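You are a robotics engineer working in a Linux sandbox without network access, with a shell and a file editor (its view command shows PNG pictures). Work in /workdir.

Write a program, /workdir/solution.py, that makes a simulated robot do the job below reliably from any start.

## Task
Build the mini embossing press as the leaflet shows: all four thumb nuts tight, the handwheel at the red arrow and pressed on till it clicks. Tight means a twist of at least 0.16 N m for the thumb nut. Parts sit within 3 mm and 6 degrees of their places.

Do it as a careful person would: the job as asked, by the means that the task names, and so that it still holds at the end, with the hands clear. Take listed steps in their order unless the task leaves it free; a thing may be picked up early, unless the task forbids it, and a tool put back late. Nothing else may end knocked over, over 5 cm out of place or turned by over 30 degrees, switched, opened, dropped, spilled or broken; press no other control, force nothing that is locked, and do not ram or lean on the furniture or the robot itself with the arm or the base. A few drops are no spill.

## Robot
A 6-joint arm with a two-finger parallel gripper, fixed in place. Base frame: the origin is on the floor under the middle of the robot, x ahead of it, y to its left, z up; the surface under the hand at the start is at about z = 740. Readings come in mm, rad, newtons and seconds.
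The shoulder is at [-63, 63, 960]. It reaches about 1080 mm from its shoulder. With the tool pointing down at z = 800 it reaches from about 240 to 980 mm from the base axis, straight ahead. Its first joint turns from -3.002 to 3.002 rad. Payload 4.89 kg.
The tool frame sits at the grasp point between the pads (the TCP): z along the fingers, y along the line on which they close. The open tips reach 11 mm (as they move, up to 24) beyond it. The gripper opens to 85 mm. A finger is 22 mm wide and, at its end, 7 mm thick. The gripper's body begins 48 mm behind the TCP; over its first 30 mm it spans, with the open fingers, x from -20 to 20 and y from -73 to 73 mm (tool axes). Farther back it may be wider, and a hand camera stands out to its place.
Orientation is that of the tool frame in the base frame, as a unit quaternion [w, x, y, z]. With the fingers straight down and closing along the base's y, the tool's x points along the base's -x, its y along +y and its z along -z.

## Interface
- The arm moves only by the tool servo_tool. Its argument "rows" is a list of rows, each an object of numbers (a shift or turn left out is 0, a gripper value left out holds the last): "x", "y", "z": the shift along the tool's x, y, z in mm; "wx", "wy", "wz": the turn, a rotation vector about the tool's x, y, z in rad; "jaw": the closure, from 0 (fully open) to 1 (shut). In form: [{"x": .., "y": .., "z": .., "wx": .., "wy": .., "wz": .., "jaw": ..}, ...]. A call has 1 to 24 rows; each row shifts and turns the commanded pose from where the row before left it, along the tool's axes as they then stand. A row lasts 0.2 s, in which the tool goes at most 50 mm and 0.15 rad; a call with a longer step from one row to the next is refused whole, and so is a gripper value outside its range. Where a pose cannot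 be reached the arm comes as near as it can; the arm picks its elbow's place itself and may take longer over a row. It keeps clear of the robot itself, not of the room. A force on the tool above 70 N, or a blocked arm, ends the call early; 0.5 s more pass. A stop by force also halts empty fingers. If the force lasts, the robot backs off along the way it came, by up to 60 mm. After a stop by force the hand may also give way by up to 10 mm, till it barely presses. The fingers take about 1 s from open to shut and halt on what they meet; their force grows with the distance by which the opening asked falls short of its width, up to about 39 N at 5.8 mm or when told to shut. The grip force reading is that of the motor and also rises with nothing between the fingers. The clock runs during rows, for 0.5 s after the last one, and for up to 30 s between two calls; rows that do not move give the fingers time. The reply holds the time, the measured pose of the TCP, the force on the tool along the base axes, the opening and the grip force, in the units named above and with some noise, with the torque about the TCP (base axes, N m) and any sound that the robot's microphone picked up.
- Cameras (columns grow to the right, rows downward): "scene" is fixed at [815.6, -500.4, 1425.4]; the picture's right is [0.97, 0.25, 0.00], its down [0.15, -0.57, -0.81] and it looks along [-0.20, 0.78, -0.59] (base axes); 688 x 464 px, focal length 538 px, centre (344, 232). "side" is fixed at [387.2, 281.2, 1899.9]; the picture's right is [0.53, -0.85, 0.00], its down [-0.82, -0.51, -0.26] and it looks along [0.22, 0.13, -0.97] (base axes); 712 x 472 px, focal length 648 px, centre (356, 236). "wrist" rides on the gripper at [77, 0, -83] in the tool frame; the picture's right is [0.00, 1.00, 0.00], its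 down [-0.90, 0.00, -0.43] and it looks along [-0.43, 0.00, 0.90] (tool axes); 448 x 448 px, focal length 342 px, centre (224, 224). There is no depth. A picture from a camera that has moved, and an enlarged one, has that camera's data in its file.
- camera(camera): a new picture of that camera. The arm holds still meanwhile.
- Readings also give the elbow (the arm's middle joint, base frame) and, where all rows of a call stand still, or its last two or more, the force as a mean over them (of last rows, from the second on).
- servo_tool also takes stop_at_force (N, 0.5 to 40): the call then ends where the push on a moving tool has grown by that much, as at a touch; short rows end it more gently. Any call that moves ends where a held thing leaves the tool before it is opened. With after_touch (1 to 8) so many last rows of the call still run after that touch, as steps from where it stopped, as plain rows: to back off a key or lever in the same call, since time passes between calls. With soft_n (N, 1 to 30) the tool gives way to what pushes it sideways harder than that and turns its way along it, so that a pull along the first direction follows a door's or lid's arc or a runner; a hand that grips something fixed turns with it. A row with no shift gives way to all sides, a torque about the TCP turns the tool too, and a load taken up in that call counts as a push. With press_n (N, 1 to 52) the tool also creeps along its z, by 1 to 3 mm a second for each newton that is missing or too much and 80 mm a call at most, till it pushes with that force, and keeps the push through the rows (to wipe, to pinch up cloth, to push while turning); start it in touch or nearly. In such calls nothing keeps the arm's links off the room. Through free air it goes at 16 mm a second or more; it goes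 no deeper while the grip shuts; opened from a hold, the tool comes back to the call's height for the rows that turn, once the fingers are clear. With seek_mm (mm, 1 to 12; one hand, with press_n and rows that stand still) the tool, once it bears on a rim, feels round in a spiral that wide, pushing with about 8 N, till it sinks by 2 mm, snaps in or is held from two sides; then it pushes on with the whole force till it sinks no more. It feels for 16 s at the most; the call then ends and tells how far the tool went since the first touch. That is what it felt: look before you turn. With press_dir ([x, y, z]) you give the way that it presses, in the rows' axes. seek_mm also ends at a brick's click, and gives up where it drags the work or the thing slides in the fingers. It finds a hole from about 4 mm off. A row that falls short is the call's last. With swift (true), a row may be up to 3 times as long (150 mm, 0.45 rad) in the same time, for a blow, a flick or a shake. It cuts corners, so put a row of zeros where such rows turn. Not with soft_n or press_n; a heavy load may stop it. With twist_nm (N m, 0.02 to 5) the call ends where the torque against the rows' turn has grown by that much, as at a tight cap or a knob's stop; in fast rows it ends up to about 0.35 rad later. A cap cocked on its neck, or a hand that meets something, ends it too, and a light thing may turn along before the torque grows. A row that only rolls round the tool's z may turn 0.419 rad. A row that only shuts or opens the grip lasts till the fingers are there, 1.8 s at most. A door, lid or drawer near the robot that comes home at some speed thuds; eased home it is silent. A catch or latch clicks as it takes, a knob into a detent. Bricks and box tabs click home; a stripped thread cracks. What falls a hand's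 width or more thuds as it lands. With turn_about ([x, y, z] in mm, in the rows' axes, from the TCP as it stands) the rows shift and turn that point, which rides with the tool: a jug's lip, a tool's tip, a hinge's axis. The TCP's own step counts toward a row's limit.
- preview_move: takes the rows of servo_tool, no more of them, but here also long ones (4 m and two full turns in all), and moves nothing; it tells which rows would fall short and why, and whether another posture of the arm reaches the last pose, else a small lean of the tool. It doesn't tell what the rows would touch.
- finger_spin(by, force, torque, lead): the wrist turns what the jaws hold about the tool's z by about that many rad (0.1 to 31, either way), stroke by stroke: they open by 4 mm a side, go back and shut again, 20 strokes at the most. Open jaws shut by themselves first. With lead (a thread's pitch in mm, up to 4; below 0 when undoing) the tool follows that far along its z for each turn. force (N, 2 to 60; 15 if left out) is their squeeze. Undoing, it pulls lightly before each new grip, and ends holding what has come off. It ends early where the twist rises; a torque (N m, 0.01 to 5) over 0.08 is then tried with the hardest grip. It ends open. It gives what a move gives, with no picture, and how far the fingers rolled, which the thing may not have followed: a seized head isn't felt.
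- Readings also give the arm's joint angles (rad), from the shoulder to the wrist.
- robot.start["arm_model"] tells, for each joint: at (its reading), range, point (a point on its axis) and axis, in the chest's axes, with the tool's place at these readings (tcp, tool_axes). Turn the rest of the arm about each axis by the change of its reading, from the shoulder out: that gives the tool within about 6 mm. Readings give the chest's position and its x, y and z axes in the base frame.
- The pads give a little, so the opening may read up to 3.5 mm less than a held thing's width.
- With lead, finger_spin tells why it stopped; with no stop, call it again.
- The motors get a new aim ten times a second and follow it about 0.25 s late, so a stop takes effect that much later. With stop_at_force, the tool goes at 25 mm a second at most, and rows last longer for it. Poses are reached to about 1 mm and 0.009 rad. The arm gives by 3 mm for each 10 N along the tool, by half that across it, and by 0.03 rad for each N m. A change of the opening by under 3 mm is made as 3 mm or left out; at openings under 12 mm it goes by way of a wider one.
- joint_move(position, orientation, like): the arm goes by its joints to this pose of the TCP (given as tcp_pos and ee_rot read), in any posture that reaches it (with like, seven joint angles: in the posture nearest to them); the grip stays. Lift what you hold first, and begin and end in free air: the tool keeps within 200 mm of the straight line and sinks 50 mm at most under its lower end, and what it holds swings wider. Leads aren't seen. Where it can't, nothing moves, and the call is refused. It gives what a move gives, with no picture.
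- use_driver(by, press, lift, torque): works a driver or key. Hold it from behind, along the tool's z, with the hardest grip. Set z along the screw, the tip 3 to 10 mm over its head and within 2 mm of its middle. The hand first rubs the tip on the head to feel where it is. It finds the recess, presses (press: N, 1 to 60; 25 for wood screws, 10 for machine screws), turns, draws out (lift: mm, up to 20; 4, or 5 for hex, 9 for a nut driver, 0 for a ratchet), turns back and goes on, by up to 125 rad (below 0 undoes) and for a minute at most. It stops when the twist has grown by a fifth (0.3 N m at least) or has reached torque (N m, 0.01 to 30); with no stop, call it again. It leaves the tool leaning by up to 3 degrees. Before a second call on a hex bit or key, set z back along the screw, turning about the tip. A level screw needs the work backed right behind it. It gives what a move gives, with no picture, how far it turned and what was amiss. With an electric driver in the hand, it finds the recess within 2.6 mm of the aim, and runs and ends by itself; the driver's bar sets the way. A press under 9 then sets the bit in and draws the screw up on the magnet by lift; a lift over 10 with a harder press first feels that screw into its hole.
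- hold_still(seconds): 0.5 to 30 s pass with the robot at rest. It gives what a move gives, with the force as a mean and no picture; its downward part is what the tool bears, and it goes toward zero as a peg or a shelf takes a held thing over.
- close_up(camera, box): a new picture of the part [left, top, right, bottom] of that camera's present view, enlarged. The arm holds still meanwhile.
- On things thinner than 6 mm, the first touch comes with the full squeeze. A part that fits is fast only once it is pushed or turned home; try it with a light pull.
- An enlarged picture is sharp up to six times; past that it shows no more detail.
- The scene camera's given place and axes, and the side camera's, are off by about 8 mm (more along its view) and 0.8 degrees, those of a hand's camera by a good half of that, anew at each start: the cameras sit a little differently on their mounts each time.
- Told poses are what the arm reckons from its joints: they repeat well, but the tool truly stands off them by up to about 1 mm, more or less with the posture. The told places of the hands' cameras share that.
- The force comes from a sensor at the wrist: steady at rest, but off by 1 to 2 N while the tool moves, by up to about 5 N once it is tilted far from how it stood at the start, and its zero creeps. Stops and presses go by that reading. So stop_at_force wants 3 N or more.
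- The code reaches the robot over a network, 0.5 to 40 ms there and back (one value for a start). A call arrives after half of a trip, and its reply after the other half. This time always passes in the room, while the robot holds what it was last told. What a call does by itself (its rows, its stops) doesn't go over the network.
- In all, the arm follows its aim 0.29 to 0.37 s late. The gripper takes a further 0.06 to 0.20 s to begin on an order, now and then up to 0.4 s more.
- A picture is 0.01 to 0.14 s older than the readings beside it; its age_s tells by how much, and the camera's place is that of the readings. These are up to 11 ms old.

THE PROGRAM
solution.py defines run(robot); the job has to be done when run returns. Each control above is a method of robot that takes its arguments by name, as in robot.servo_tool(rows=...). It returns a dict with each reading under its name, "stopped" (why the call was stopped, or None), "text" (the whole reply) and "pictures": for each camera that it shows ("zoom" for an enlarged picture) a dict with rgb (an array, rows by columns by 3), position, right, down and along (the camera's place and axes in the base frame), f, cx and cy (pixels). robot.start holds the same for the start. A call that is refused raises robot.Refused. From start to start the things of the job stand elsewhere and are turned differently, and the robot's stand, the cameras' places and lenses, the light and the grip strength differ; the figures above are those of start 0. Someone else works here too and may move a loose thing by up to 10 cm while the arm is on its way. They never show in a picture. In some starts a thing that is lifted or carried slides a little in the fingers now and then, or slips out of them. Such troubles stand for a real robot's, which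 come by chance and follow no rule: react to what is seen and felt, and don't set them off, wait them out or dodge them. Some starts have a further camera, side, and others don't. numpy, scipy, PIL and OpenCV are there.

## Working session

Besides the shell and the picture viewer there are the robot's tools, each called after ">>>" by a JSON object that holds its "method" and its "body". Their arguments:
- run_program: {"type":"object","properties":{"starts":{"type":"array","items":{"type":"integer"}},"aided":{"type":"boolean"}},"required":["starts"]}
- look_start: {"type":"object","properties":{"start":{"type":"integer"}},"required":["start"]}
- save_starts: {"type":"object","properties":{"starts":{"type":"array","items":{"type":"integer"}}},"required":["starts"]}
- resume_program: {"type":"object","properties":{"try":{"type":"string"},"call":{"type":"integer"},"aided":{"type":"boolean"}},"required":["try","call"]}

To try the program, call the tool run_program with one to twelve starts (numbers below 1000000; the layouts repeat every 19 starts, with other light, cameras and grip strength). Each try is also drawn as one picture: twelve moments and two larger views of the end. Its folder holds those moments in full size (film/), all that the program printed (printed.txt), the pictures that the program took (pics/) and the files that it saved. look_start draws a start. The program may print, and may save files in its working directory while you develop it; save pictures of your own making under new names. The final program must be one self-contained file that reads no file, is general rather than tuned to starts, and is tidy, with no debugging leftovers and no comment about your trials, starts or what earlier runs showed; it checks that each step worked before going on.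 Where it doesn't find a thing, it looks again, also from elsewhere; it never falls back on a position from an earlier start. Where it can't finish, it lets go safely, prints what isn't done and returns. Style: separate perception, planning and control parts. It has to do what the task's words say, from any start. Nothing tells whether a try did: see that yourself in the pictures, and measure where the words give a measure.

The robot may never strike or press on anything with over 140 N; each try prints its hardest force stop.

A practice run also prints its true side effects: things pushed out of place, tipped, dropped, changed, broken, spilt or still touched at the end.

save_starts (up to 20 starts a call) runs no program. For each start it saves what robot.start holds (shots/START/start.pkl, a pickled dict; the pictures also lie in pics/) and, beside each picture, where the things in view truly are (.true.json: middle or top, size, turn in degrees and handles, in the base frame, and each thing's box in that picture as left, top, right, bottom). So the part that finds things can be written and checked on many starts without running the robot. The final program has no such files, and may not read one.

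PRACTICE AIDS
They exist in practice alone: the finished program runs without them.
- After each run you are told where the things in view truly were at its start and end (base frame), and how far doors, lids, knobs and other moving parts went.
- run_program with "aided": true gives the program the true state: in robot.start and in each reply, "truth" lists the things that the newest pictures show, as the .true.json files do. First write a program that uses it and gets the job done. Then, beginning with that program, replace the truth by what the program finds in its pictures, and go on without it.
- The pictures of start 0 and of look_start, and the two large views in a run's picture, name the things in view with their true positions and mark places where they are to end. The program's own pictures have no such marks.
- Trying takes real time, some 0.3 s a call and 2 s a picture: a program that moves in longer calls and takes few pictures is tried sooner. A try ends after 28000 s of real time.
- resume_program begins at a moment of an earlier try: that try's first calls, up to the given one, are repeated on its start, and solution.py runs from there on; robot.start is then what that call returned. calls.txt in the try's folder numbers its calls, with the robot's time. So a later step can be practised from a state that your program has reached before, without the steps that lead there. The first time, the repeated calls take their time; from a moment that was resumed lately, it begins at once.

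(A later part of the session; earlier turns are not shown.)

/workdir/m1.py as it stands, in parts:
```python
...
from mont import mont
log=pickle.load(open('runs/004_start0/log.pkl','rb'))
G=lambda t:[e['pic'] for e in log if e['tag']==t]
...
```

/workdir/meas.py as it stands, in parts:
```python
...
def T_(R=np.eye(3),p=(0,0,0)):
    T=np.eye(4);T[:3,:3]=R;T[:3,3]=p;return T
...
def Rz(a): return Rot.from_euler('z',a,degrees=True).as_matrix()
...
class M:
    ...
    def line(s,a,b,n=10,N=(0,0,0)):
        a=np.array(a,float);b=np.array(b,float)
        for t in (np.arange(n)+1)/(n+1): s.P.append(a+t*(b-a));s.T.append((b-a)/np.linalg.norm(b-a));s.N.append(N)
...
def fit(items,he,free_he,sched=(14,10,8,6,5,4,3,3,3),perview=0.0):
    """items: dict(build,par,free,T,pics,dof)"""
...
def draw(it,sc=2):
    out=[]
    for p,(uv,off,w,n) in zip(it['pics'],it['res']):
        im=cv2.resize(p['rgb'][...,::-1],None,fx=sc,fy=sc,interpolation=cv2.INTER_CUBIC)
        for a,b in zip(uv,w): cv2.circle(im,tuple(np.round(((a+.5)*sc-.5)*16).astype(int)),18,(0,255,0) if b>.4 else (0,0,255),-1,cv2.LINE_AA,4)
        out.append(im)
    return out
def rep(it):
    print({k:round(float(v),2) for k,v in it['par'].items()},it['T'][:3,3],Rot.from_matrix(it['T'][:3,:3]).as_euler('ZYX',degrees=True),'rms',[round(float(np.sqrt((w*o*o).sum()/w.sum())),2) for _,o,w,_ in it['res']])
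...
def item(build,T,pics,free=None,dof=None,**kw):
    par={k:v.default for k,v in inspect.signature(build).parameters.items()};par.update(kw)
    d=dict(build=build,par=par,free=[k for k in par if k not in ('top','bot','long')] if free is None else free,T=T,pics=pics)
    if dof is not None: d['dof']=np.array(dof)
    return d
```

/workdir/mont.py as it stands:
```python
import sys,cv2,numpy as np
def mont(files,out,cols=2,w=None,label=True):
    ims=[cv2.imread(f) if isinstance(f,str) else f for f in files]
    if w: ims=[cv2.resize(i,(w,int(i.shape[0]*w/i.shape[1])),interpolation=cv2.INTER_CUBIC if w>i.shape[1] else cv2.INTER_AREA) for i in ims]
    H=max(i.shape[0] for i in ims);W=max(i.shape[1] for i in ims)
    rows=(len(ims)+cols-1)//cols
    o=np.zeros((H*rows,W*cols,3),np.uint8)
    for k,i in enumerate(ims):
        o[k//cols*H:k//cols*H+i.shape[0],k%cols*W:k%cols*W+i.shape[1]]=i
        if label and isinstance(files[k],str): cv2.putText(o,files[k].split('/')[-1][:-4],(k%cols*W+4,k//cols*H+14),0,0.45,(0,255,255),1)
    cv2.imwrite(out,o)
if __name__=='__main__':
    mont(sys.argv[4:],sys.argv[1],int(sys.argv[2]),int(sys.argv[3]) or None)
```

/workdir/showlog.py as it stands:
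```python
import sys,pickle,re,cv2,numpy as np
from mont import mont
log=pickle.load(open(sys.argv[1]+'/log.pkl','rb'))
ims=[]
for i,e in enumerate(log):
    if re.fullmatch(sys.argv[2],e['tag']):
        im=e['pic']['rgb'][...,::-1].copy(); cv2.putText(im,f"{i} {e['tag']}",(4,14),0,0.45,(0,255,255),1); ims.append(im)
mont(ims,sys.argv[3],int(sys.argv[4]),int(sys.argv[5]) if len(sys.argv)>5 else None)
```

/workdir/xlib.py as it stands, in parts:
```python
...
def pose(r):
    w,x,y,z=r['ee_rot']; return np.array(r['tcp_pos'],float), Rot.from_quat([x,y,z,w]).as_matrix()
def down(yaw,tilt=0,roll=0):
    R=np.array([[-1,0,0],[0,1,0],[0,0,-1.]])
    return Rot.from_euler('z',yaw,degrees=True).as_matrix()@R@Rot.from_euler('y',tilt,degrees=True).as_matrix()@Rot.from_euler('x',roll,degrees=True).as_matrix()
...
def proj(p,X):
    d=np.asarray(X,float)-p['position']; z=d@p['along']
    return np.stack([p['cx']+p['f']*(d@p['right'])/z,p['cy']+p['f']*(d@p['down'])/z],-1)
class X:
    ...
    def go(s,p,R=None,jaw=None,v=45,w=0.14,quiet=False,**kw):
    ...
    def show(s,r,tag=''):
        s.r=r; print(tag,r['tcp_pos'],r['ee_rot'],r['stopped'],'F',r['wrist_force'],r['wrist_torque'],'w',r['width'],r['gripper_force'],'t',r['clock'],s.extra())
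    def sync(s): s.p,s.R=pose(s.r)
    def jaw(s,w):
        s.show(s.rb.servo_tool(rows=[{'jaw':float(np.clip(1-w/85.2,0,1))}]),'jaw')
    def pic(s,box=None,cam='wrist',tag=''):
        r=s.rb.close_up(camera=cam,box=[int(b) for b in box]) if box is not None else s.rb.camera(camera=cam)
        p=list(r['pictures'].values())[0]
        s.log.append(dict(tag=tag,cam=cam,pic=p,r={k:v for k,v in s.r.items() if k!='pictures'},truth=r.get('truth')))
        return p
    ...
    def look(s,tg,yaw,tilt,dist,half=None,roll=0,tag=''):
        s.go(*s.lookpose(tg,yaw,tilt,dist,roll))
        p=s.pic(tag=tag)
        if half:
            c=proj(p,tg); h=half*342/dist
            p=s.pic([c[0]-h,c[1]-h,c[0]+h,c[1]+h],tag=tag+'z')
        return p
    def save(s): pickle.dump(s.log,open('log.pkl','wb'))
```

View /workdir/v/a.png

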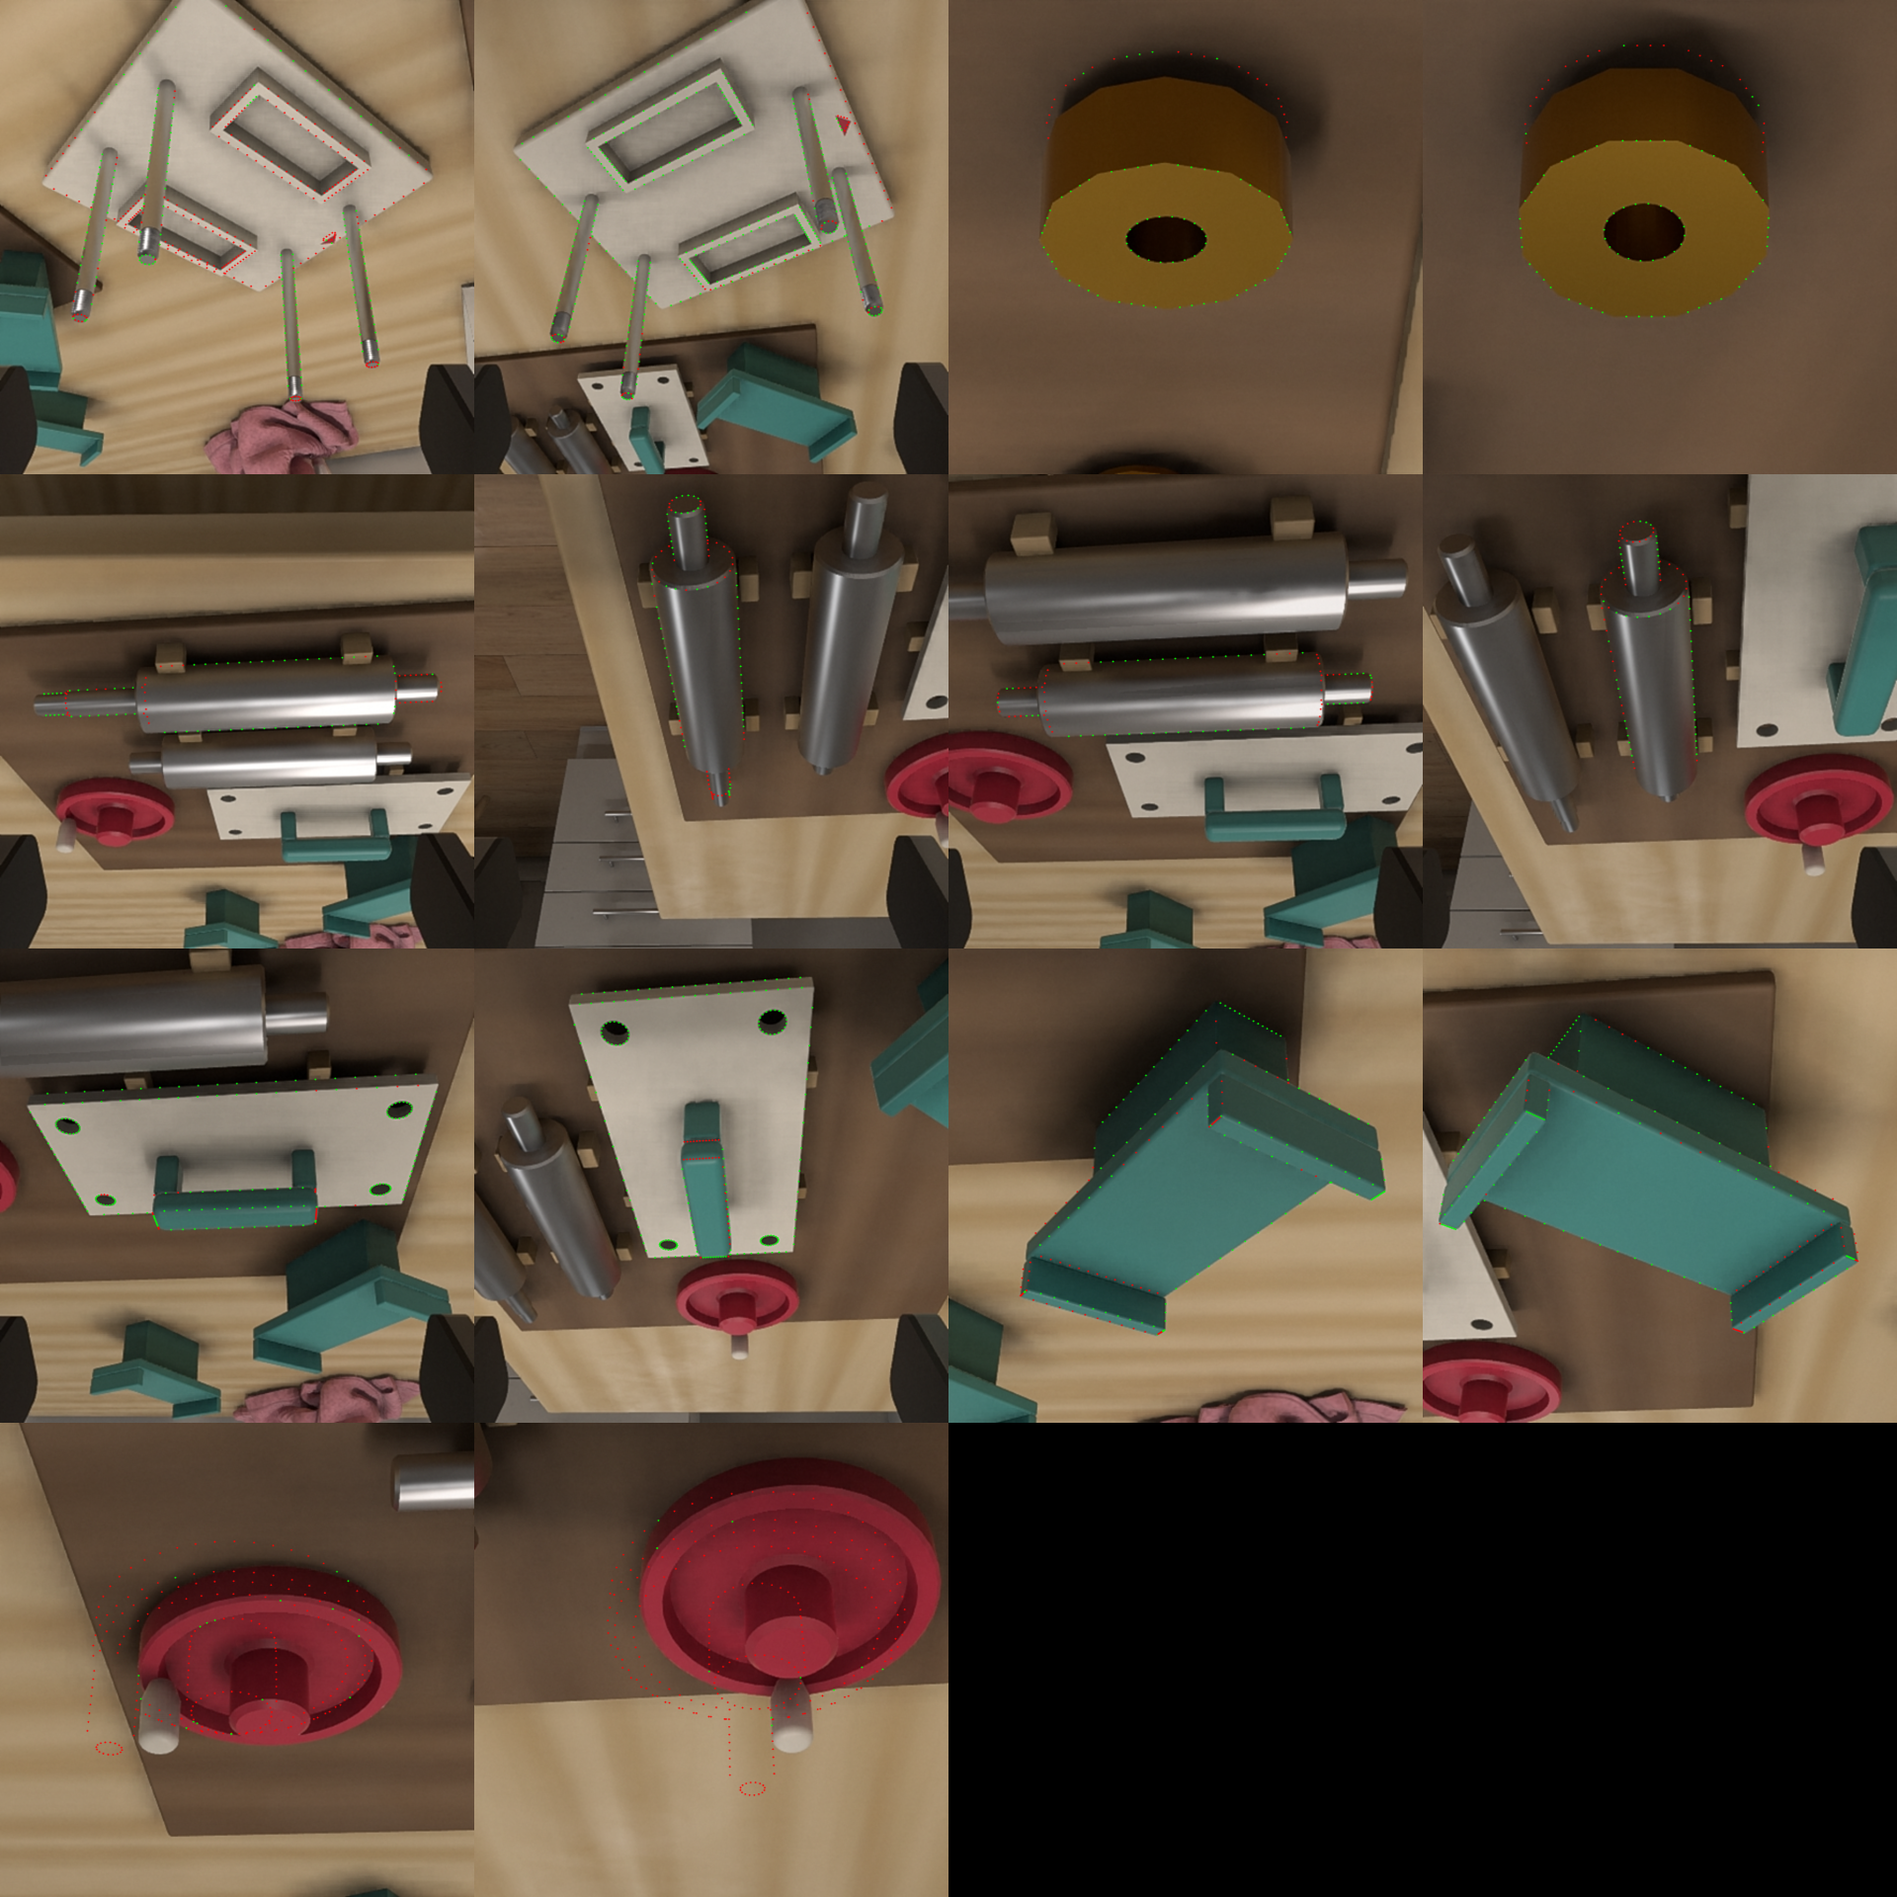

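```bash
cd /workdir; d=$(ls -d runs/* | tail -1); python3 showlog.py $d '.+' v/b.png 3
```

```text
(no output)
```

View /workdir/v/b.png

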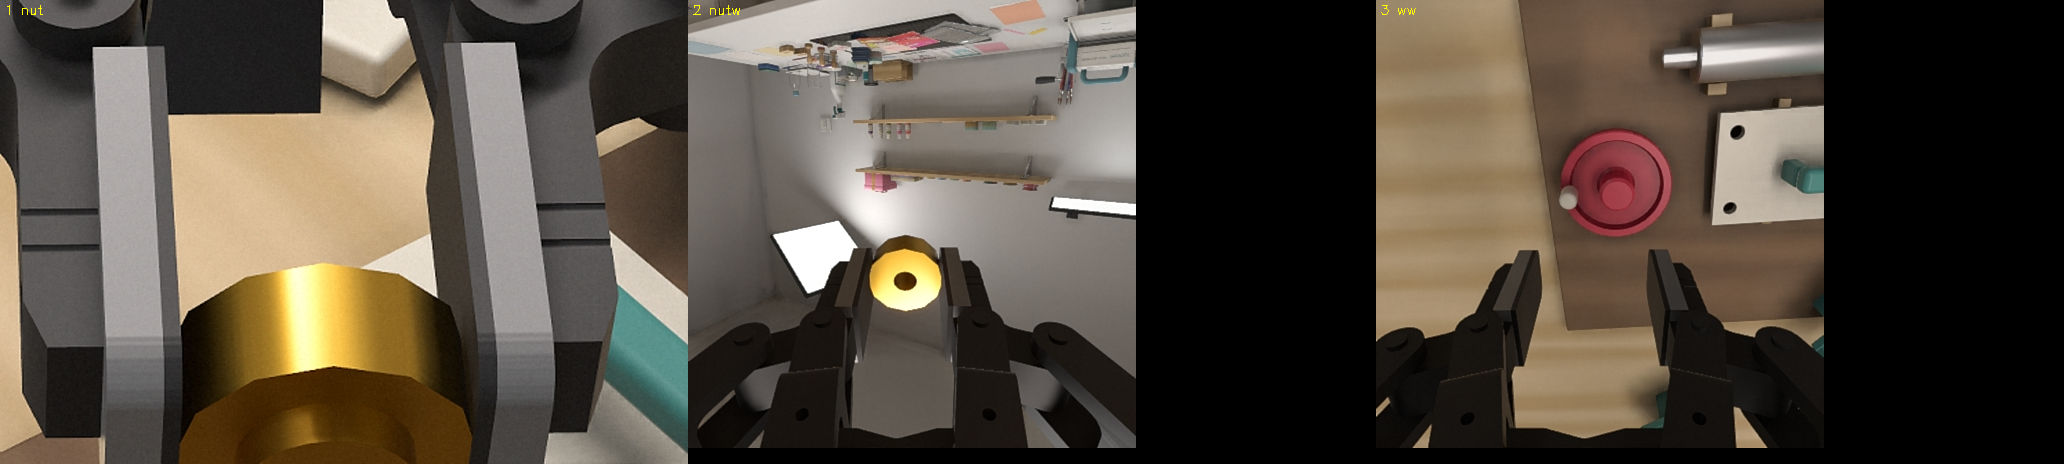

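```bash
cd /workdir
cat > solution.py <<'EOF'
import sys; sys.path.insert(0,'/workdir')
from xlib import *
def run(robot):
    x=X(robot)
    x.go([600,300,950],down(20))
    def cam():
        p=robot.camera(camera='wrist')['pictures']['wrist'];return np.stack([p['right'],p['down'],p['along']],1)
    C0=cam();p0,R0=pose(x.r)
    def st(rows,**k):
        r=robot.servo_tool(rows=rows,**k);return R0.T@(pose(r)[0]-p0)
    def rot(): return R0.T@Rot.from_matrix(cam()@C0.T).as_rotvec()*57.3
    for i in range(5):
        o=[st([{'x':30,'y':-20,'z':-30,'wz':.1},{'wz':-.1},{'x':-30,'y':20,'z':30}]),rot()]
        o+=[st([{'z':1.2}])[:2] for k in range(3)]
        o+=[st([{'z':1.2}]*5)[:2],st([{'z':5}]*2,stop_at_force=5)[:2],st([{'z':20}],stop_at_force=5),rot()]
        st([{'z':-39.6}]);print(*o)
    for i in range(4):
        o=[st([{'wx':.1}]+[{'wx':-.1}]),rot()]
        o+=[st([{'wz':.012}]),rot(),st([{'wz':-.012}]),rot()]
        print(*o)
    # hand outline
    for yaw in (0,90):
        x.go([790,-190,1230],down(8+yaw));x.jaw(30)
        p=x.pic(cam='scene',tag='o');x.pic(tag='o')
        x.go([740,-50,1130],down(8+yaw));p=x.pic(cam='scene',tag='hand');
        c=proj(p,x.p+[0,0,60]);x.pic([c[0]-140,c[1]-100,c[0]+140,c[1]+100],cam='scene',tag='handz')
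    x.go([640,380,1000],down(0,-30));x.jaw(85)
    for a in ((0,-60),(90,-60),(90,-90),(0,-90)):
        x.go([640,380,1200],down(*a));p=x.pic(cam='side');c=proj(p,x.p-x.R[:,2]*60);x.pic([c[0]-140,c[1]-100,c[0]+140,c[1]+100],cam='side',tag='handz')
        x.go([640,380,1100],down(0,-30))
    x.save()
EOF
```

```text
(no output)
```

>>> {"method": "run_program", "body": {"starts": [0], "aided": true}}

```text
start 0: the program ran to its end; ended at 100 s after 108 calls; force stops 0; side effects: none; picture: runs/006_start0/film.png
truly, at the start (base frame, mm): press base middle [682.0, 397.0, 801.0], turned 69.0 degrees; foot bearing middle [486.0, 443.0, 765.0], turned -64.0 degrees; foot bearing middle [570.0, 516.0, 765.0], turned -45.0 degrees; double bearing middle [325.0, 420.0, 749.0], turned -135.0 degrees; double bearing middle [528.0, 559.0, 765.0], turned -45.0 degrees; bearing cap middle [463.0, 535.0, 757.0], turned -135.0 degrees; bearing cap middle [598.0, 632.0, 753.0], turned -65.0 degrees; long drive roller middle [753.0, 36.0, 763.0], turned 49.0 degrees; short idle roller middle [779.0, 89.0, 763.0], turned 49.0 degrees; feed table middle [833.0, 290.0, 779.0], turned -170.0 degrees; feed table middle [1047.0, 320.0, 771.0], turned -102.0 degrees; handle plate middle [798.0, 170.0, 776.0], turned -41.0 degrees; thumb nut middle [353.0, 528.0, 755.0], turned -153.0 degrees; thumb nut middle [373.0, 571.0, 755.0], turned -135.0 degrees; thumb nut middle [419.0, 617.0, 755.0], turned -135.0 degrees; thumb nut middle [482.0, 673.0, 755.0], turned 48.0 degrees
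truly, at the end (base frame, mm): press base middle [682.0, 397.0, 801.0], turned 69.0 degrees; foot bearing middle [486.0, 443.0, 765.0], turned -64.0 degrees; foot bearing middle [570.0, 516.0, 765.0], turned -45.0 degrees; double bearing middle [325.0, 420.0, 749.0], turned -135.0 degrees; double bearing middle [528.0, 559.0, 765.0], turned -45.0 degrees; bearing cap middle [463.0, 535.0, 757.0], turned -135.0 degrees; bearing cap middle [598.0, 632.0, 753.0], turned -65.0 degrees; long drive roller middle [753.0, 36.0, 763.0], turned 49.0 degrees; short idle roller middle [779.0, 89.0, 763.0], turned 49.0 degrees; feed table middle [833.0, 290.0, 779.0], turned -170.0 degrees; feed table middle [1047.0, 320.0, 771.0], turned -102.0 degrees; handle plate middle [798.0, 170.0, 776.0], turned -41.0 degrees; thumb nut middle [353.0, 528.0, 755.0], turned -153.0 degrees; thumb nut middle [373.0, 571.0, 755.0], turned -135.0 degrees; thumb nut middle [419.0, 617.0, 755.0], turned -135.0 degrees; thumb nut middle [482.0, 673.0, 755.0], turned 48.0 degrees
[0.4  0.36 0.1 ] [ 0.09 -0.14 -0.03]
[ 0.45  0.8  -0.1 ] [-0.15 -0.07 -0.09] [ 0.52  0.61 -0.1 ] [-0.19 -0.05  0.42] [ 0.52  0.61 -0.1 ] [-0.18 -0.05 -0.08]
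go [ 790. -190. 1230.] err [-2.   2.9 -1.4] [ 0.03 -0.46  0.02] None F [0.1, 0.5, 0.2] [-0.07, 0.04, 0.0] w 85.2 t 64.4 ['out of reach, approached as far as the arm can: row 14 (row 14: joint 3 at its end (1 is at the shoulder); short by 5.0 mm and 0.0 rad)']
jaw [787.8, -186.7, 1227.9] [0.003, -0.07, 0.998, 0.0] None F [0.3, 0.0, 0.0] [-0.02, 0.06, -0.01] w 30.4 0.0 t 66.1 ['mean force: [0.17, 0.04, 0.14]']
go [ 740.  -50. 1130.] err [-1.1  0.3 -0.6] [-0.14  0.33 -0.09] None F [0.1, 0.3, 0.3] [-0.04, 0.02, 0.03] w 30.4 t 67.8 []
go [ 790. -190. 1230.] err [-1.9  3.7 -4.1] [-0.16 -0.01 -2.  ] None F [0.6, 0.0, 0.3] [0.0, 0.08, 0.02] w 30.4 t 71.3 ['out of reach, approached as far as the arm can: row 12 (row 12: joint 3 at its end (1 is at the shoulder); short by 5.0 mm and 0.035 rad)']
jaw [788.2, -186.2, 1226.2] [0.001, 0.743, -0.669, 0.001] None F [0.4, 0.0, 0.4] [0.0, 0.07, 0.02] w 30.4 0.0 t 72.2 ['mean force: [0.35, 0.1, 0.26]']
go [ 740.  -50. 1130.] err [-1.  -0.3  0.7] [-0.09  0.08 -0.13] None F [-0.1, 0.2, 0.2] [-0.01, 0.01, 0.02] w 30.4 t 73.9 []
go [ 640.  380. 1000.] err [-1.8 -0.3  1. ] [-0.14  0.2   0.08] None F [1.4, -0.7, -0.1] [0.08, 0.21, 0.11] w 30.4 t 77.2 []
jaw [638.3, 379.7, 1000.9] [0.257, -0.001, 0.966, -0.001] None F [1.5, -0.8, -0.1] [0.08, 0.22, 0.13] w 84.8 0.0 t 78.9 ['mean force: [1.48, -0.78, -0.09]']
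go [ 640.  380. 1200.] err [-1.9 -0.4  0.9] [-0.11  0.25  0.2 ] None F [3.0, -2.1, 0.2] [0.08, 0.33, 0.35] w 84.8 t 80.6 []
go [ 640.  380. 1100.] err [-1.9 -0.5  0.9] [ 0.03  0.09 -0.11] None F [1.6, -0.7, 0.0] [0.08, 0.25, 0.14] w 84.8 t 82.1 []
go [ 640.  380. 1200.] err [-1.9 -0.6  1. ] [-0.02  0.19 -0.17] None F [1.9, 0.8, 0.1] [-0.08, 0.17, 0.26] w 84.8 t 85.2 []
go [ 640.  380. 1100.] err [-1.8 -0.7  1.1] [-0.11 -0.27 -0.03] None F [1.5, -0.3, 0.2] [0.01, 0.25, 0.1] w 84.8 t 88.5 []
go [ 640.  380. 1200.] err [-2.   0.3  0.3] [-0.11  0.23  0.11] None F [2.5, -0.5, 1.7] [-0.23, 0.07, 0.38] w 84.8 t 92.0 []
go [ 640.  380. 1100.] err [-1.5 -0.1  0.7] [0.02 0.09 0.36] None F [1.7, -0.4, 0.0] [0.03, 0.26, 0.1] w 84.8 t 95.5 []
go [ 640.  380. 1200.] err [-1.8  0.1  0.4] [0.   0.16 0.  ] None F [3.5, -3.2, 1.3] [-0.07, 0.31, 0.61] w 84.8 t 98.0 []
go [ 640.  380. 1100.] err [-1.9 -0.7  0.5] [-0.03  0.09  0.11] None F [1.5, -0.7, -0.4] [0.08, 0.22, 0.11] w 84.8 t 100.3 []
```

```bash
cd /workdir; d=$(ls -d runs/* | tail -1); head -10 $d/printed.txt; cat > handgrid.py <<'EOF'
import sys
from xlib import *
from mont import mont
log=pickle.load(open(sys.argv[1]+'/log.pkl','rb'))
ims=[]
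for e in log:
    if e['tag']=='handz':
        p=e['pic'];t,R=pose(e['r']);d=R.T@(p['position']-t)
        ax=0 if abs(d[1])>abs(d[0]) else 1
        u=np.arange(-130,130,.4);w=np.arange(-190,40,.4)
        P=np.zeros((len(w),len(u),3));P[...,ax]=u;P[...,2]=w[:,None]
        uv=proj(p,P@R.T+t).astype(np.float32)
        im=cv2.remap(p['rgb'][...,::-1],uv[...,0],uv[...,1],1);im=(255*(im/255.)**.6).astype(np.uint8)
        for a in range(-120,121,20): cv2.line(im,(int((a+130)/.4),0),(int((a+130)/.4),999),(0,255,255) if a else (0,0,255),1);cv2.putText(im,str(a),(int((a+130)/.4),12),0,.4,(255,0,0))
        for a in range(-180,41,20): cv2.line(im,(0,int((a+190)/.4)),(999,int((a+190)/.4)),(0,255,255) if a else (0,0,255),1);cv2.putText(im,str(a),(0,int((a+190)/.4)),0,.4,(255,0,0))
        print(ax,d);ims.append(im)
mont(ims,'v/a.png',3)
EOF
python3 handgrid.py $d
```

```text
go [600. 300. 950.] err [ 0.3 -0.2  0.8] [-0.13  0.09 -0.08] None F [0.2, 0.4, 0.4] [-0.06, 0.03, 0.01] w 85.2 t 2.9 []
[0.15 0.16 0.8 ] [-0.05  0.19 -0.14] [0.11 0.58] [0.11 0.58] [0.2  0.61] [-0.01  0.55] [0.1  0.51] [-0.01  0.73 39.8 ] [-0.08  0.09 -0.14]
[0.43 0.58 0.7 ] [-0.11 -0.01 -0.11] [0.52 0.62] [0.58 0.75] [0.38 0.68] [0.24 0.75] [0.31 0.8 ] [ 0.33 -0.21 39.5 ] [-0.18 -0.12 -0.12]
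[0.24 0.51 0.5 ] [-0.08 -0.   -0.12] [0.53 0.3 ] [0.5  0.08] [0.26 0.42] [0.06 0.37] [-0.09  0.44] [-0.13  0.48 40.  ] [-0.15 -0.03 -0.12]
[0.3  0.64 0.6 ] [-0.14 -0.16 -0.03] [0.28 0.1 ] [0.11 0.26] [0.18 0.07] [-0.22  0.26] [-0.02  0.25] [ 0.05  0.54 39.9 ] [-0.11 -0.07 -0.01]
[1.   0.47 0.7 ] [-0.12 -0.11  0.07] [-0.05  0.41] [-0.21  0.57] [-0.21  0.57] [-0.07  0.43] [-0.22  0.5 ] [ 0.01  0.95 39.9 ] [-0.19 -0.22  0.04]
[0.33 0.86 0.1 ] [ 0.08 -0.1  -0.02] [0.42 0.9  0.1 ] [-0.11 -0.13  0.49] [0.42 0.9  0.2 ] [-0.11 -0.13 -0.  ]
[0.45 0.8  0.4 ] [-0.2  -0.19  0.01] [0.17 0.7  0.1 ] [-0.19 -0.29  0.51] [0.17 0.7  0.2 ] [-0.2  -0.27  0.03]
[0.4  0.36 0.1 ] [ 0.11 -0.14 -0.04] [0.4  0.36 0.  ] [ 0.06 -0.14  0.45] [0.4  0.36 0.1 ] [ 0.09 -0.14 -0.03]
[ 0.45  0.8  -0.1 ] [-0.15 -0.07 -0.09] [ 0.52  0.61 -0.1 ] [-0.19 -0.05  0.42] [ 0.52  0.61 -0.1 ] [-0.18 -0.05 -0.08]
0 [ -12.14 -457.43 -295.36]
1 [ 456.73  -13.84 -294.12]
1 [-477.04  -98.92 -569.11]
1 [-554.93  252.94 -434.89]
1 [-698.39  253.8   -99.99]
1 [-698.79  -98.9  -252.98]
```

View /workdir/v/a.png

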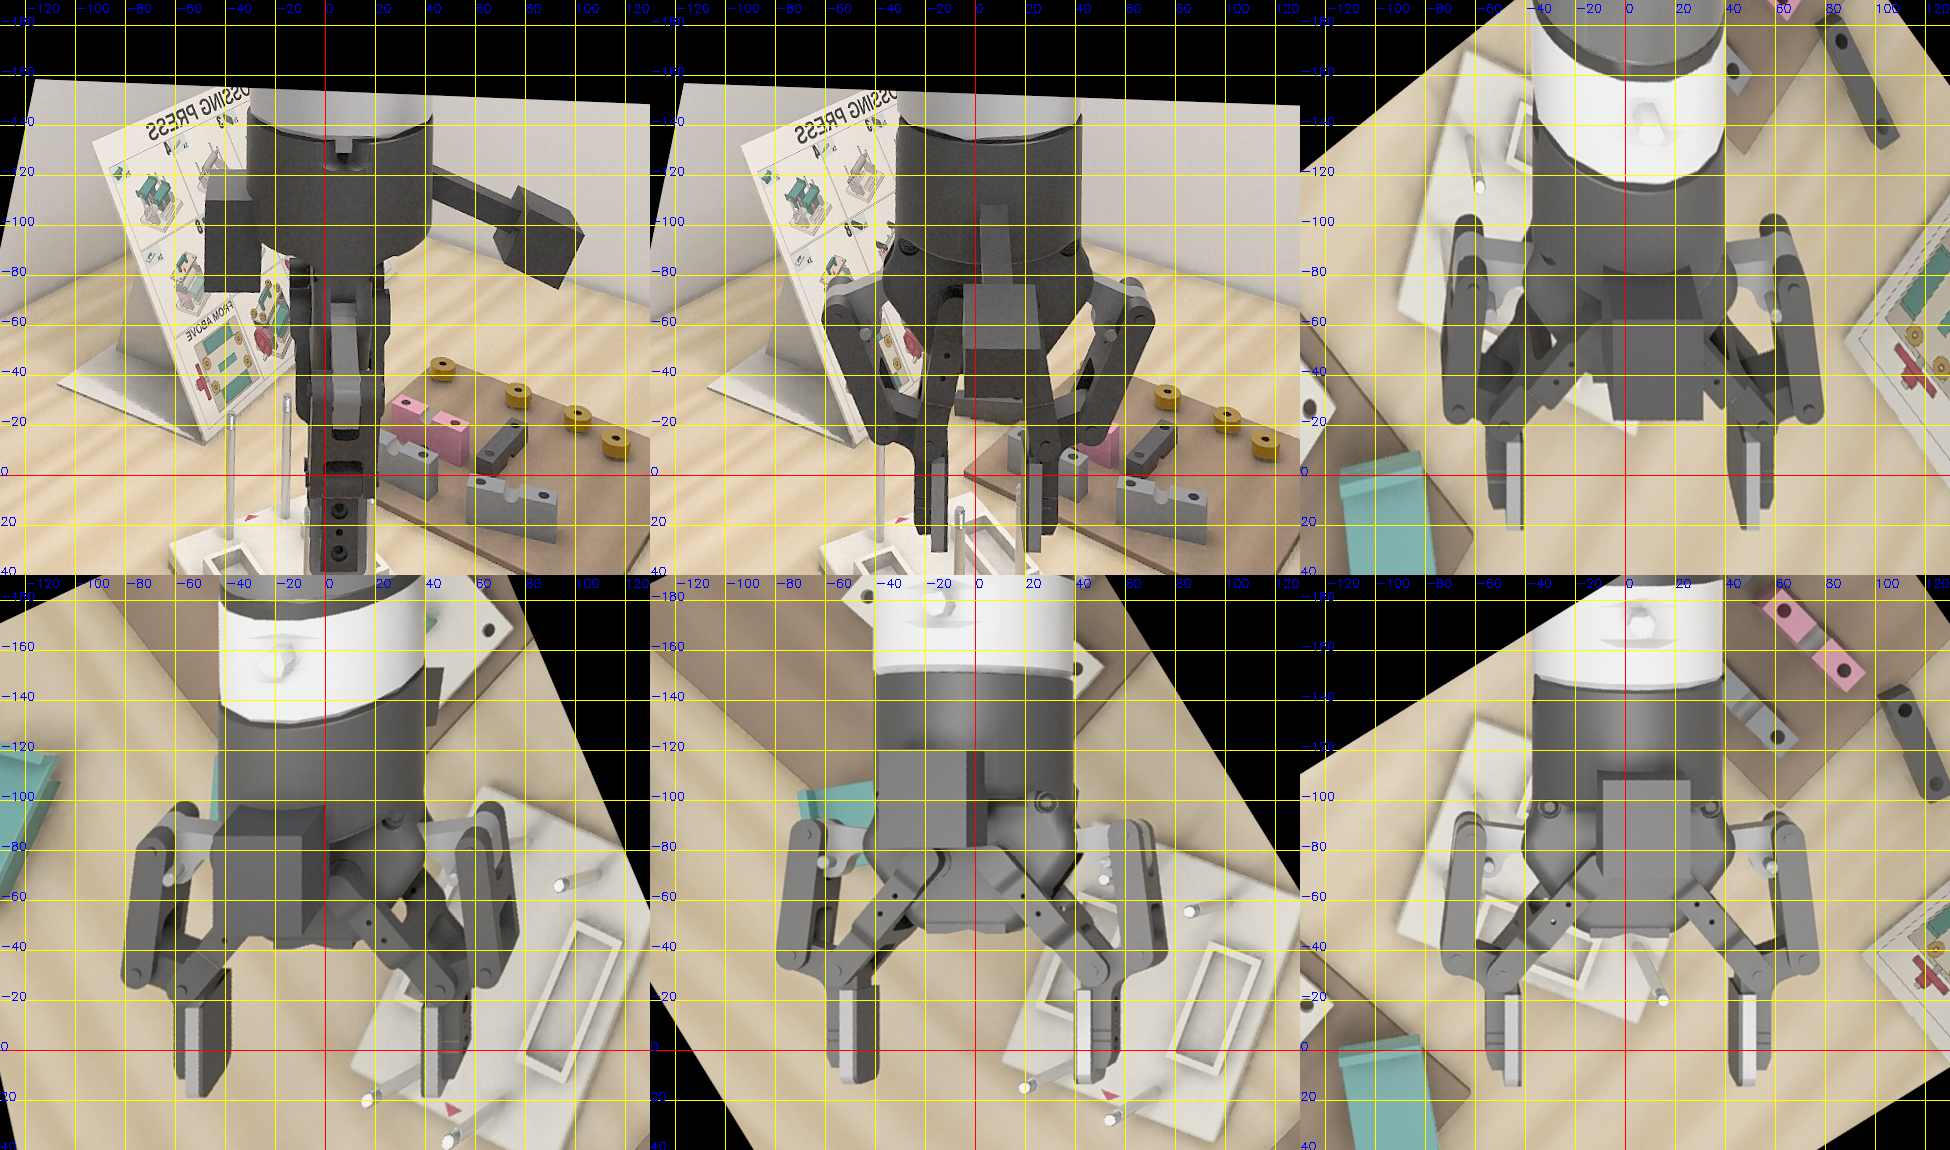

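```bash
cd /workdir
cat > xl2.py <<'EOF'
from xlib import *
from meas import *
import functools
he=np.load('/workdir/he0.npy')
def mk(f,**kw):
    return lambda: f(**kw)
BASE=mk(base,h=14,px=66,py=27,pr=3.9,sx=40,sy0=27,sy1=63,sw=4.8,sh=28,ax0=77.2,ax1=83.2,aw=6)
FOOT=mk(block,hy=27);PINK=mk(block,hy=27,bot=1);CAP=mk(block,hy=27,h=9,top=0,bot=1)
LONG=mk(roller,a=54);SHORT=mk(roller,a=54,e1=76,long=0);TABLE=mk(table,z1=47.5,fw=5.5,fb=13);PLATE=mk(plate,px=66,py=27,hr=4.7,h=5.7,hb=7.5,z1=35.7)
NUT=mk(nut,h=6)
def tip(w): return 10.5+np.sqrt(57.15**2-(w/2-4.9)**2)-43.05
def yawof(T): return np.degrees(np.arctan2(T[1,0],T[0,0]))
FL=np.diag([-1.,1,-1])
class Y(X):
    def T(s):
        p=s.pic(tag='t'); return s.toolT(p),p
    def toolT(s,p):
        C=np.stack([p['right'],p['down'],p['along']],1)
        a=np.arcsin(.4315);Mo=np.array([[0,1,0],[-np.cos(a),0,-np.sin(a)],[-np.sin(a),0,np.cos(a)]]).T
        return T_(C@Mo.T,s.r['tcp_pos'])
    def fitp(s,b,T,pics,dof=None,sched=(14,10,8,6,5,4,3,3),tag=''):
        it=item(b,T,pics,[],dof);fit([it],he,False,sched);print('fit',tag,end=' ');rep(it)
        cv2.imwrite(f'fit{len(s.log):03d}_{tag}.png',draw(it,1)[0]);return it['T']
    def trim(s,p,R,d=(0,0,-1.)):
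        d=np.array(d);s.go(p-d*3.6,R,quiet=True,v=20)
        for k in (2.4,1.2,0):
            s.p=np.array(s.r['tcp_pos']);s.go(p-d*k,quiet=True)
        print('trim err',np.array(s.r['tcp_pos'])-p)
    def fly(s,p,R,z=930):
        if s.p[2]<z:s.go([s.p[0],s.p[1],z],quiet=True)
        s.go([p[0],p[1],max(z,p[2])],R,quiet=True);s.go(p,quiet=True)
        for i in range(2):
            s.sync()
            if np.linalg.norm(s.p-p)>.9: s.go(p,R,quiet=True)
    def grab(s,Tt,w,gap=14):
        s.jaw(min(85,w+gap));s.fly(Tt[:3,3]-40*Tt[:3,2],Tt[:3,:3]);s.go(Tt[:3,3],Tt[:3,:3],stop_at_force=8);s.jaw(0)
    def held(s,b,G,tag):
        Tt,p=s.T();T=s.fitp(b,Tt@G,[p],sched=(10,8,6,5,4,3,3),tag=tag);G2=np.linalg.inv(Tt)@T
        D=G2@np.linalg.inv(G);print('  inhand change',G2[:3,3]-G[:3,3],Rot.from_matrix(D[:3,:3]).as_rotvec()*57.3);return G2
    def put(s,b,G,goal,h,w,tag,gap=10):
        Tt=goal@np.linalg.inv(G);s.fly(Tt[:3,3]+[0,0,h+20],Tt[:3,:3]);G=s.held(b,G,tag)
        Tt=goal@np.linalg.inv(G);s.trim(Tt[:3,3]+[0,0,h+1.5],Tt[:3,:3]);s.pic(tag=tag+'hover')
        s.go(Tt[:3,3]+[0,0,h-5],v=2,stop_at_force=8)
        if not s.r['stopped']: s.go(Tt[:3,3]+[0,0,-3],v=20,stop_at_force=8)
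        print('   above goal',s.p[2]-Tt[2,3]);s.pic(tag=tag+'down')
        s.jaw(w+gap);s.go(s.p+[0,0,130],v=20);s.pic(tag=tag+'after')
def tool(T,p,yaw=0,tilt=0): return T@T_(down(yaw,tilt),p)
inv=np.linalg.inv
def show_truth(r,name):
    for t in r.get('truth') or []:
        if name in t['name']: print('   truth',t['name'],t['centre'],t['yaw'],t['tilt'],t['foot_top_z'])
EOF
cat > solution.py <<'EOF'
import sys; sys.path.insert(0,'/workdir')
from xl2 import *
def run(robot):
    x=Y(robot)
    B=T_(Rz(69.2),(682.7,397.4,740))
    Tt=tool(B,(0,0,17+tip(63)),0,-8)
    x.grab(Tt,63,12);x.pic(tag='basegrab');x.go(x.p+[0,0,14],v=4);x.show(robot.hold_still(seconds=.5));x.pic(tag='baselift')
    G=inv(Tt)@B
    B=T_(Rz(-45),(645,335,740));Tn=B@inv(G)
    x.go(Tn[:3,3]+[0,0,14],v=15);x.go(x.p,Tn[:3,:3],w=.08);x.go(Tn[:3,3]-[0,0,3],v=5,stop_at_force=25);x.jaw(75);x.go(x.p+[0,0,150])
    pics=[x.look(B[:3,3]+[0,0,50],a,0,300) for a in (-45,45)]
    B=x.fitp(BASE,B,pics,[1,1,0,0,0,1],(20,14,10,8,6,5,4,3,3),'base');np.save('/workdir/B.npy',B)
    for T,sx in ((T_(Rz(-45.05),(570.3,516.5,765)),1),(T_(Rz(-64),(486.3,443.3,765)),-1)):
        T=x.fitp(FOOT,T,[x.look(T[:3,3],45,0,200,50)],[1,1,0,0,0,1],tag='foot')
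        Tt=tool(T,(0,0,17-13+tip(18)),90);x.grab(Tt,18);x.go(x.p+[0,0,60]);x.show(robot.hold_still(seconds=.5))
        x.put(FOOT,inv(Tt)@T,B@T_(p=(66*sx,0,31)),107,18,'foot')
    T=T_(Rz(-41.4),(740.85,46.84,763));Tt=tool(T,(0,0,tip(30)-8),0);x.grab(Tt,30);x.go(x.p+[0,0,60]);x.show(robot.hold_still(seconds=.5))
    x.put(LONG,inv(Tt)@T,B@T_(p=(0,0,48)),20,30,'long')
    T=T_(Rz(-170.35+180),(833.2,290.6,748));Tt=tool(T,(0,0,41+tip(52)),0);x.grab(Tt,52);x.go(x.p+[0,0,60]);x.show(robot.hold_still(seconds=.5))
    x.put(TABLE,inv(Tt)@T,B@T_(p=(0,45,14)),14,52,'table',6)
    x.save()
EOF
```

```text
(no output)
```

>>> {"method": "run_program", "body": {"starts": [0], "aided": true}}

```text
start 0: the program ran to its end; ended at 144 s after 119 calls; force stops 0; side effects: none; picture: runs/007_start0/film.png
truly, at the start (base frame, mm): press base middle [682.0, 397.0, 801.0], turned 69.0 degrees; foot bearing middle [486.0, 443.0, 765.0], turned -64.0 degrees; foot bearing middle [570.0, 516.0, 765.0], turned -45.0 degrees; double bearing middle [325.0, 420.0, 749.0], turned -135.0 degrees; double bearing middle [528.0, 559.0, 765.0], turned -45.0 degrees; bearing cap middle [463.0, 535.0, 757.0], turned -135.0 degrees; bearing cap middle [598.0, 632.0, 753.0], turned -65.0 degrees; long drive roller middle [753.0, 36.0, 763.0], turned 49.0 degrees; short idle roller middle [779.0, 89.0, 763.0], turned 49.0 degrees; feed table middle [833.0, 290.0, 779.0], turned -170.0 degrees; feed table middle [1047.0, 320.0, 771.0], turned -102.0 degrees; handle plate middle [798.0, 170.0, 776.0], turned -41.0 degrees; thumb nut middle [353.0, 528.0, 755.0], turned -153.0 degrees; thumb nut middle [373.0, 571.0, 755.0], turned -135.0 degrees; thumb nut middle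 [419.0, 617.0, 755.0], turned -135.0 degrees; thumb nut middle [482.0, 673.0, 755.0], turned 48.0 degrees
truly, at the end (base frame, mm): press base middle [645.0, 336.0, 801.0], turned -45.0 degrees; foot bearing middle [599.0, 383.0, 773.0], turned -45.0 degrees; foot bearing middle [692.0, 289.0, 773.0], turned -45.0 degrees; double bearing middle [325.0, 420.0, 749.0], turned -135.0 degrees; double bearing middle [528.0, 559.0, 765.0], turned -45.0 degrees; bearing cap middle [463.0, 535.0, 757.0], turned -135.0 degrees; bearing cap middle [598.0, 632.0, 753.0], turned -65.0 degrees; long drive roller middle [656.0, 325.0, 789.0], turned 45.0 degrees; short idle roller middle [779.0, 89.0, 763.0], turned 49.0 degrees; feed table middle [677.0, 369.0, 787.0], turned 135.0 degrees; feed table middle [1047.0, 320.0, 771.0], turned -102.0 degrees; handle plate middle [798.0, 170.0, 776.0], turned -41.0 degrees; thumb nut middle [353.0, 528.0, 755.0], turned -152.0 degrees; thumb nut middle [373.0, 571.0, 755.0], turned -135.0 degrees; thumb nut middle [419.0, 617.0, 755.0], turned -135.0 degrees; thumb nut middle [482.0, 673.0, 755.0], turned 48.0 degrees
0.4, 0.3, -2.8] [-0.02, 0.06, 0.02] w 29.6 t 113.7 []
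go [644.75 336.27 800.12] err [0.15 0.03 5.18] [-0.18 -0.42 -0.11] stopped in row 1: the force on the tool changed by as much as was asked; the commanded pose now lies on the row's line, as far along as the tool got F [0.7, 0.1, -1.8] [-0.03, 0.07, -0.02] w 29.6 t 115.3 ["stopped in row 1: the force on the tool changed by as much as was asked; the commanded pose now lies on the row's line, as far along as the tool got"]
   above goal 2.1795262843745604
jaw [645.0, 336.2, 805.4] [0.0, 0.383, 0.924, 0.009] None F [-0.1, 0.1, 0.1] [0.0, -0.01, 0.01] w 40.0 0.0 t 116.4 ['mean force: [0.13, 0.18, -0.39]']
go [644.9 336.3 935.3] err [-0.2 -1.   0.1] [0.51 0.04 0.  ] None F [0.2, 0.3, 0.1] [-0.03, 0.01, -0.03] w 40.0 t 118.5 []
jaw [644.7, 335.3, 935.4] [0.0, 0.383, 0.924, 0.009] None F [0.4, 0.3, -0.1] [-0.03, 0.05, -0.01] w 66.0 0.0 t 119.8 ['mean force: [0.4, 0.32, -0.15]']
go [833.2  290.6  809.56] err [0.5  0.4  0.34] [ 0.02 -0.23  0.11] None F [-0.1, 0.1, 0.2] [-0.02, -0.01, 0.03] w 66.0 t 126.2 []
jaw [833.7, 290.8, 810.3] [0.002, -0.085, 0.996, 0.0] None F [0.2, 0.0, 2.9] [0.0, 0.06, 0.03] w 52.0 38.7 t 128.1 ['mean force: [0.01, -0.06, 1.77]']
go [833.7 291.  869.9] err [-0.6 -0.4 -0.7] [0. 0. 0.] None F [0.1, 0.1, -0.5] [0.0, 0.04, -0.02] w 52.0 t 129.2 []
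 [833.3, 290.7, 869.3] [0.002, -0.085, 0.996, 0.0] None F [0.1, 0.1, -0.7] [-0.01, 0.03, -0.01] w 52.0 38.2 t 130.2 ['mean force: [0.13, 0.05, -0.6]']
fit table {} [676.32 369.38 787.71] [-45.09   0.27  -0.09] rms [0.29]
  inhand change [0.95 0.47 0.43] [ 0.11  0.33 -0.07]
trim err [ 0.38 -0.3   0.5 ]
go [677.22 368.1  825.  ] err [ 0.48 -0.4   3.7 ] [0.17 0.06 0.11] None F [-1.0, -1.6, 5.9] [0.0, 0.12, 0.02] w 52.0 t 139.8 []
go [677.22 368.1  813.  ] err [ 0.28 -0.2   5.4 ] [-0.15 -0.06 -0.  ] stopped in row 1: the force on the tool changed by as much as was asked; the commanded pose now lies on the row's line, as far along as the tool got F [0.8, -1.0, 1.3] [-0.01, 0.08, 0.04] w 52.0 t 141.1 ["stopped in row 1: the force on the tool changed by as much as was asked; the commanded pose now lies on the row's line, as far along as the tool got"]
   above goal 2.4038836078793793
jaw [677.3, 368.5, 817.9] [0.003, 0.383, 0.924, 0.0] None F [0.1, -0.1, 0.7] [0.02, 0.04, 0.03] w 58.0 0.2 t 142.2 ['mean force: [0.3, -0.17, 0.76]']
go [677.5 367.9 948.4] err [-0.7  0.3 -0.4] [ 0.11 -0.04  0.  ] None F [0.2, 0.4, 0.1] [-0.05, 0.02, -0.01] w 58.0 t 144.3 []
```

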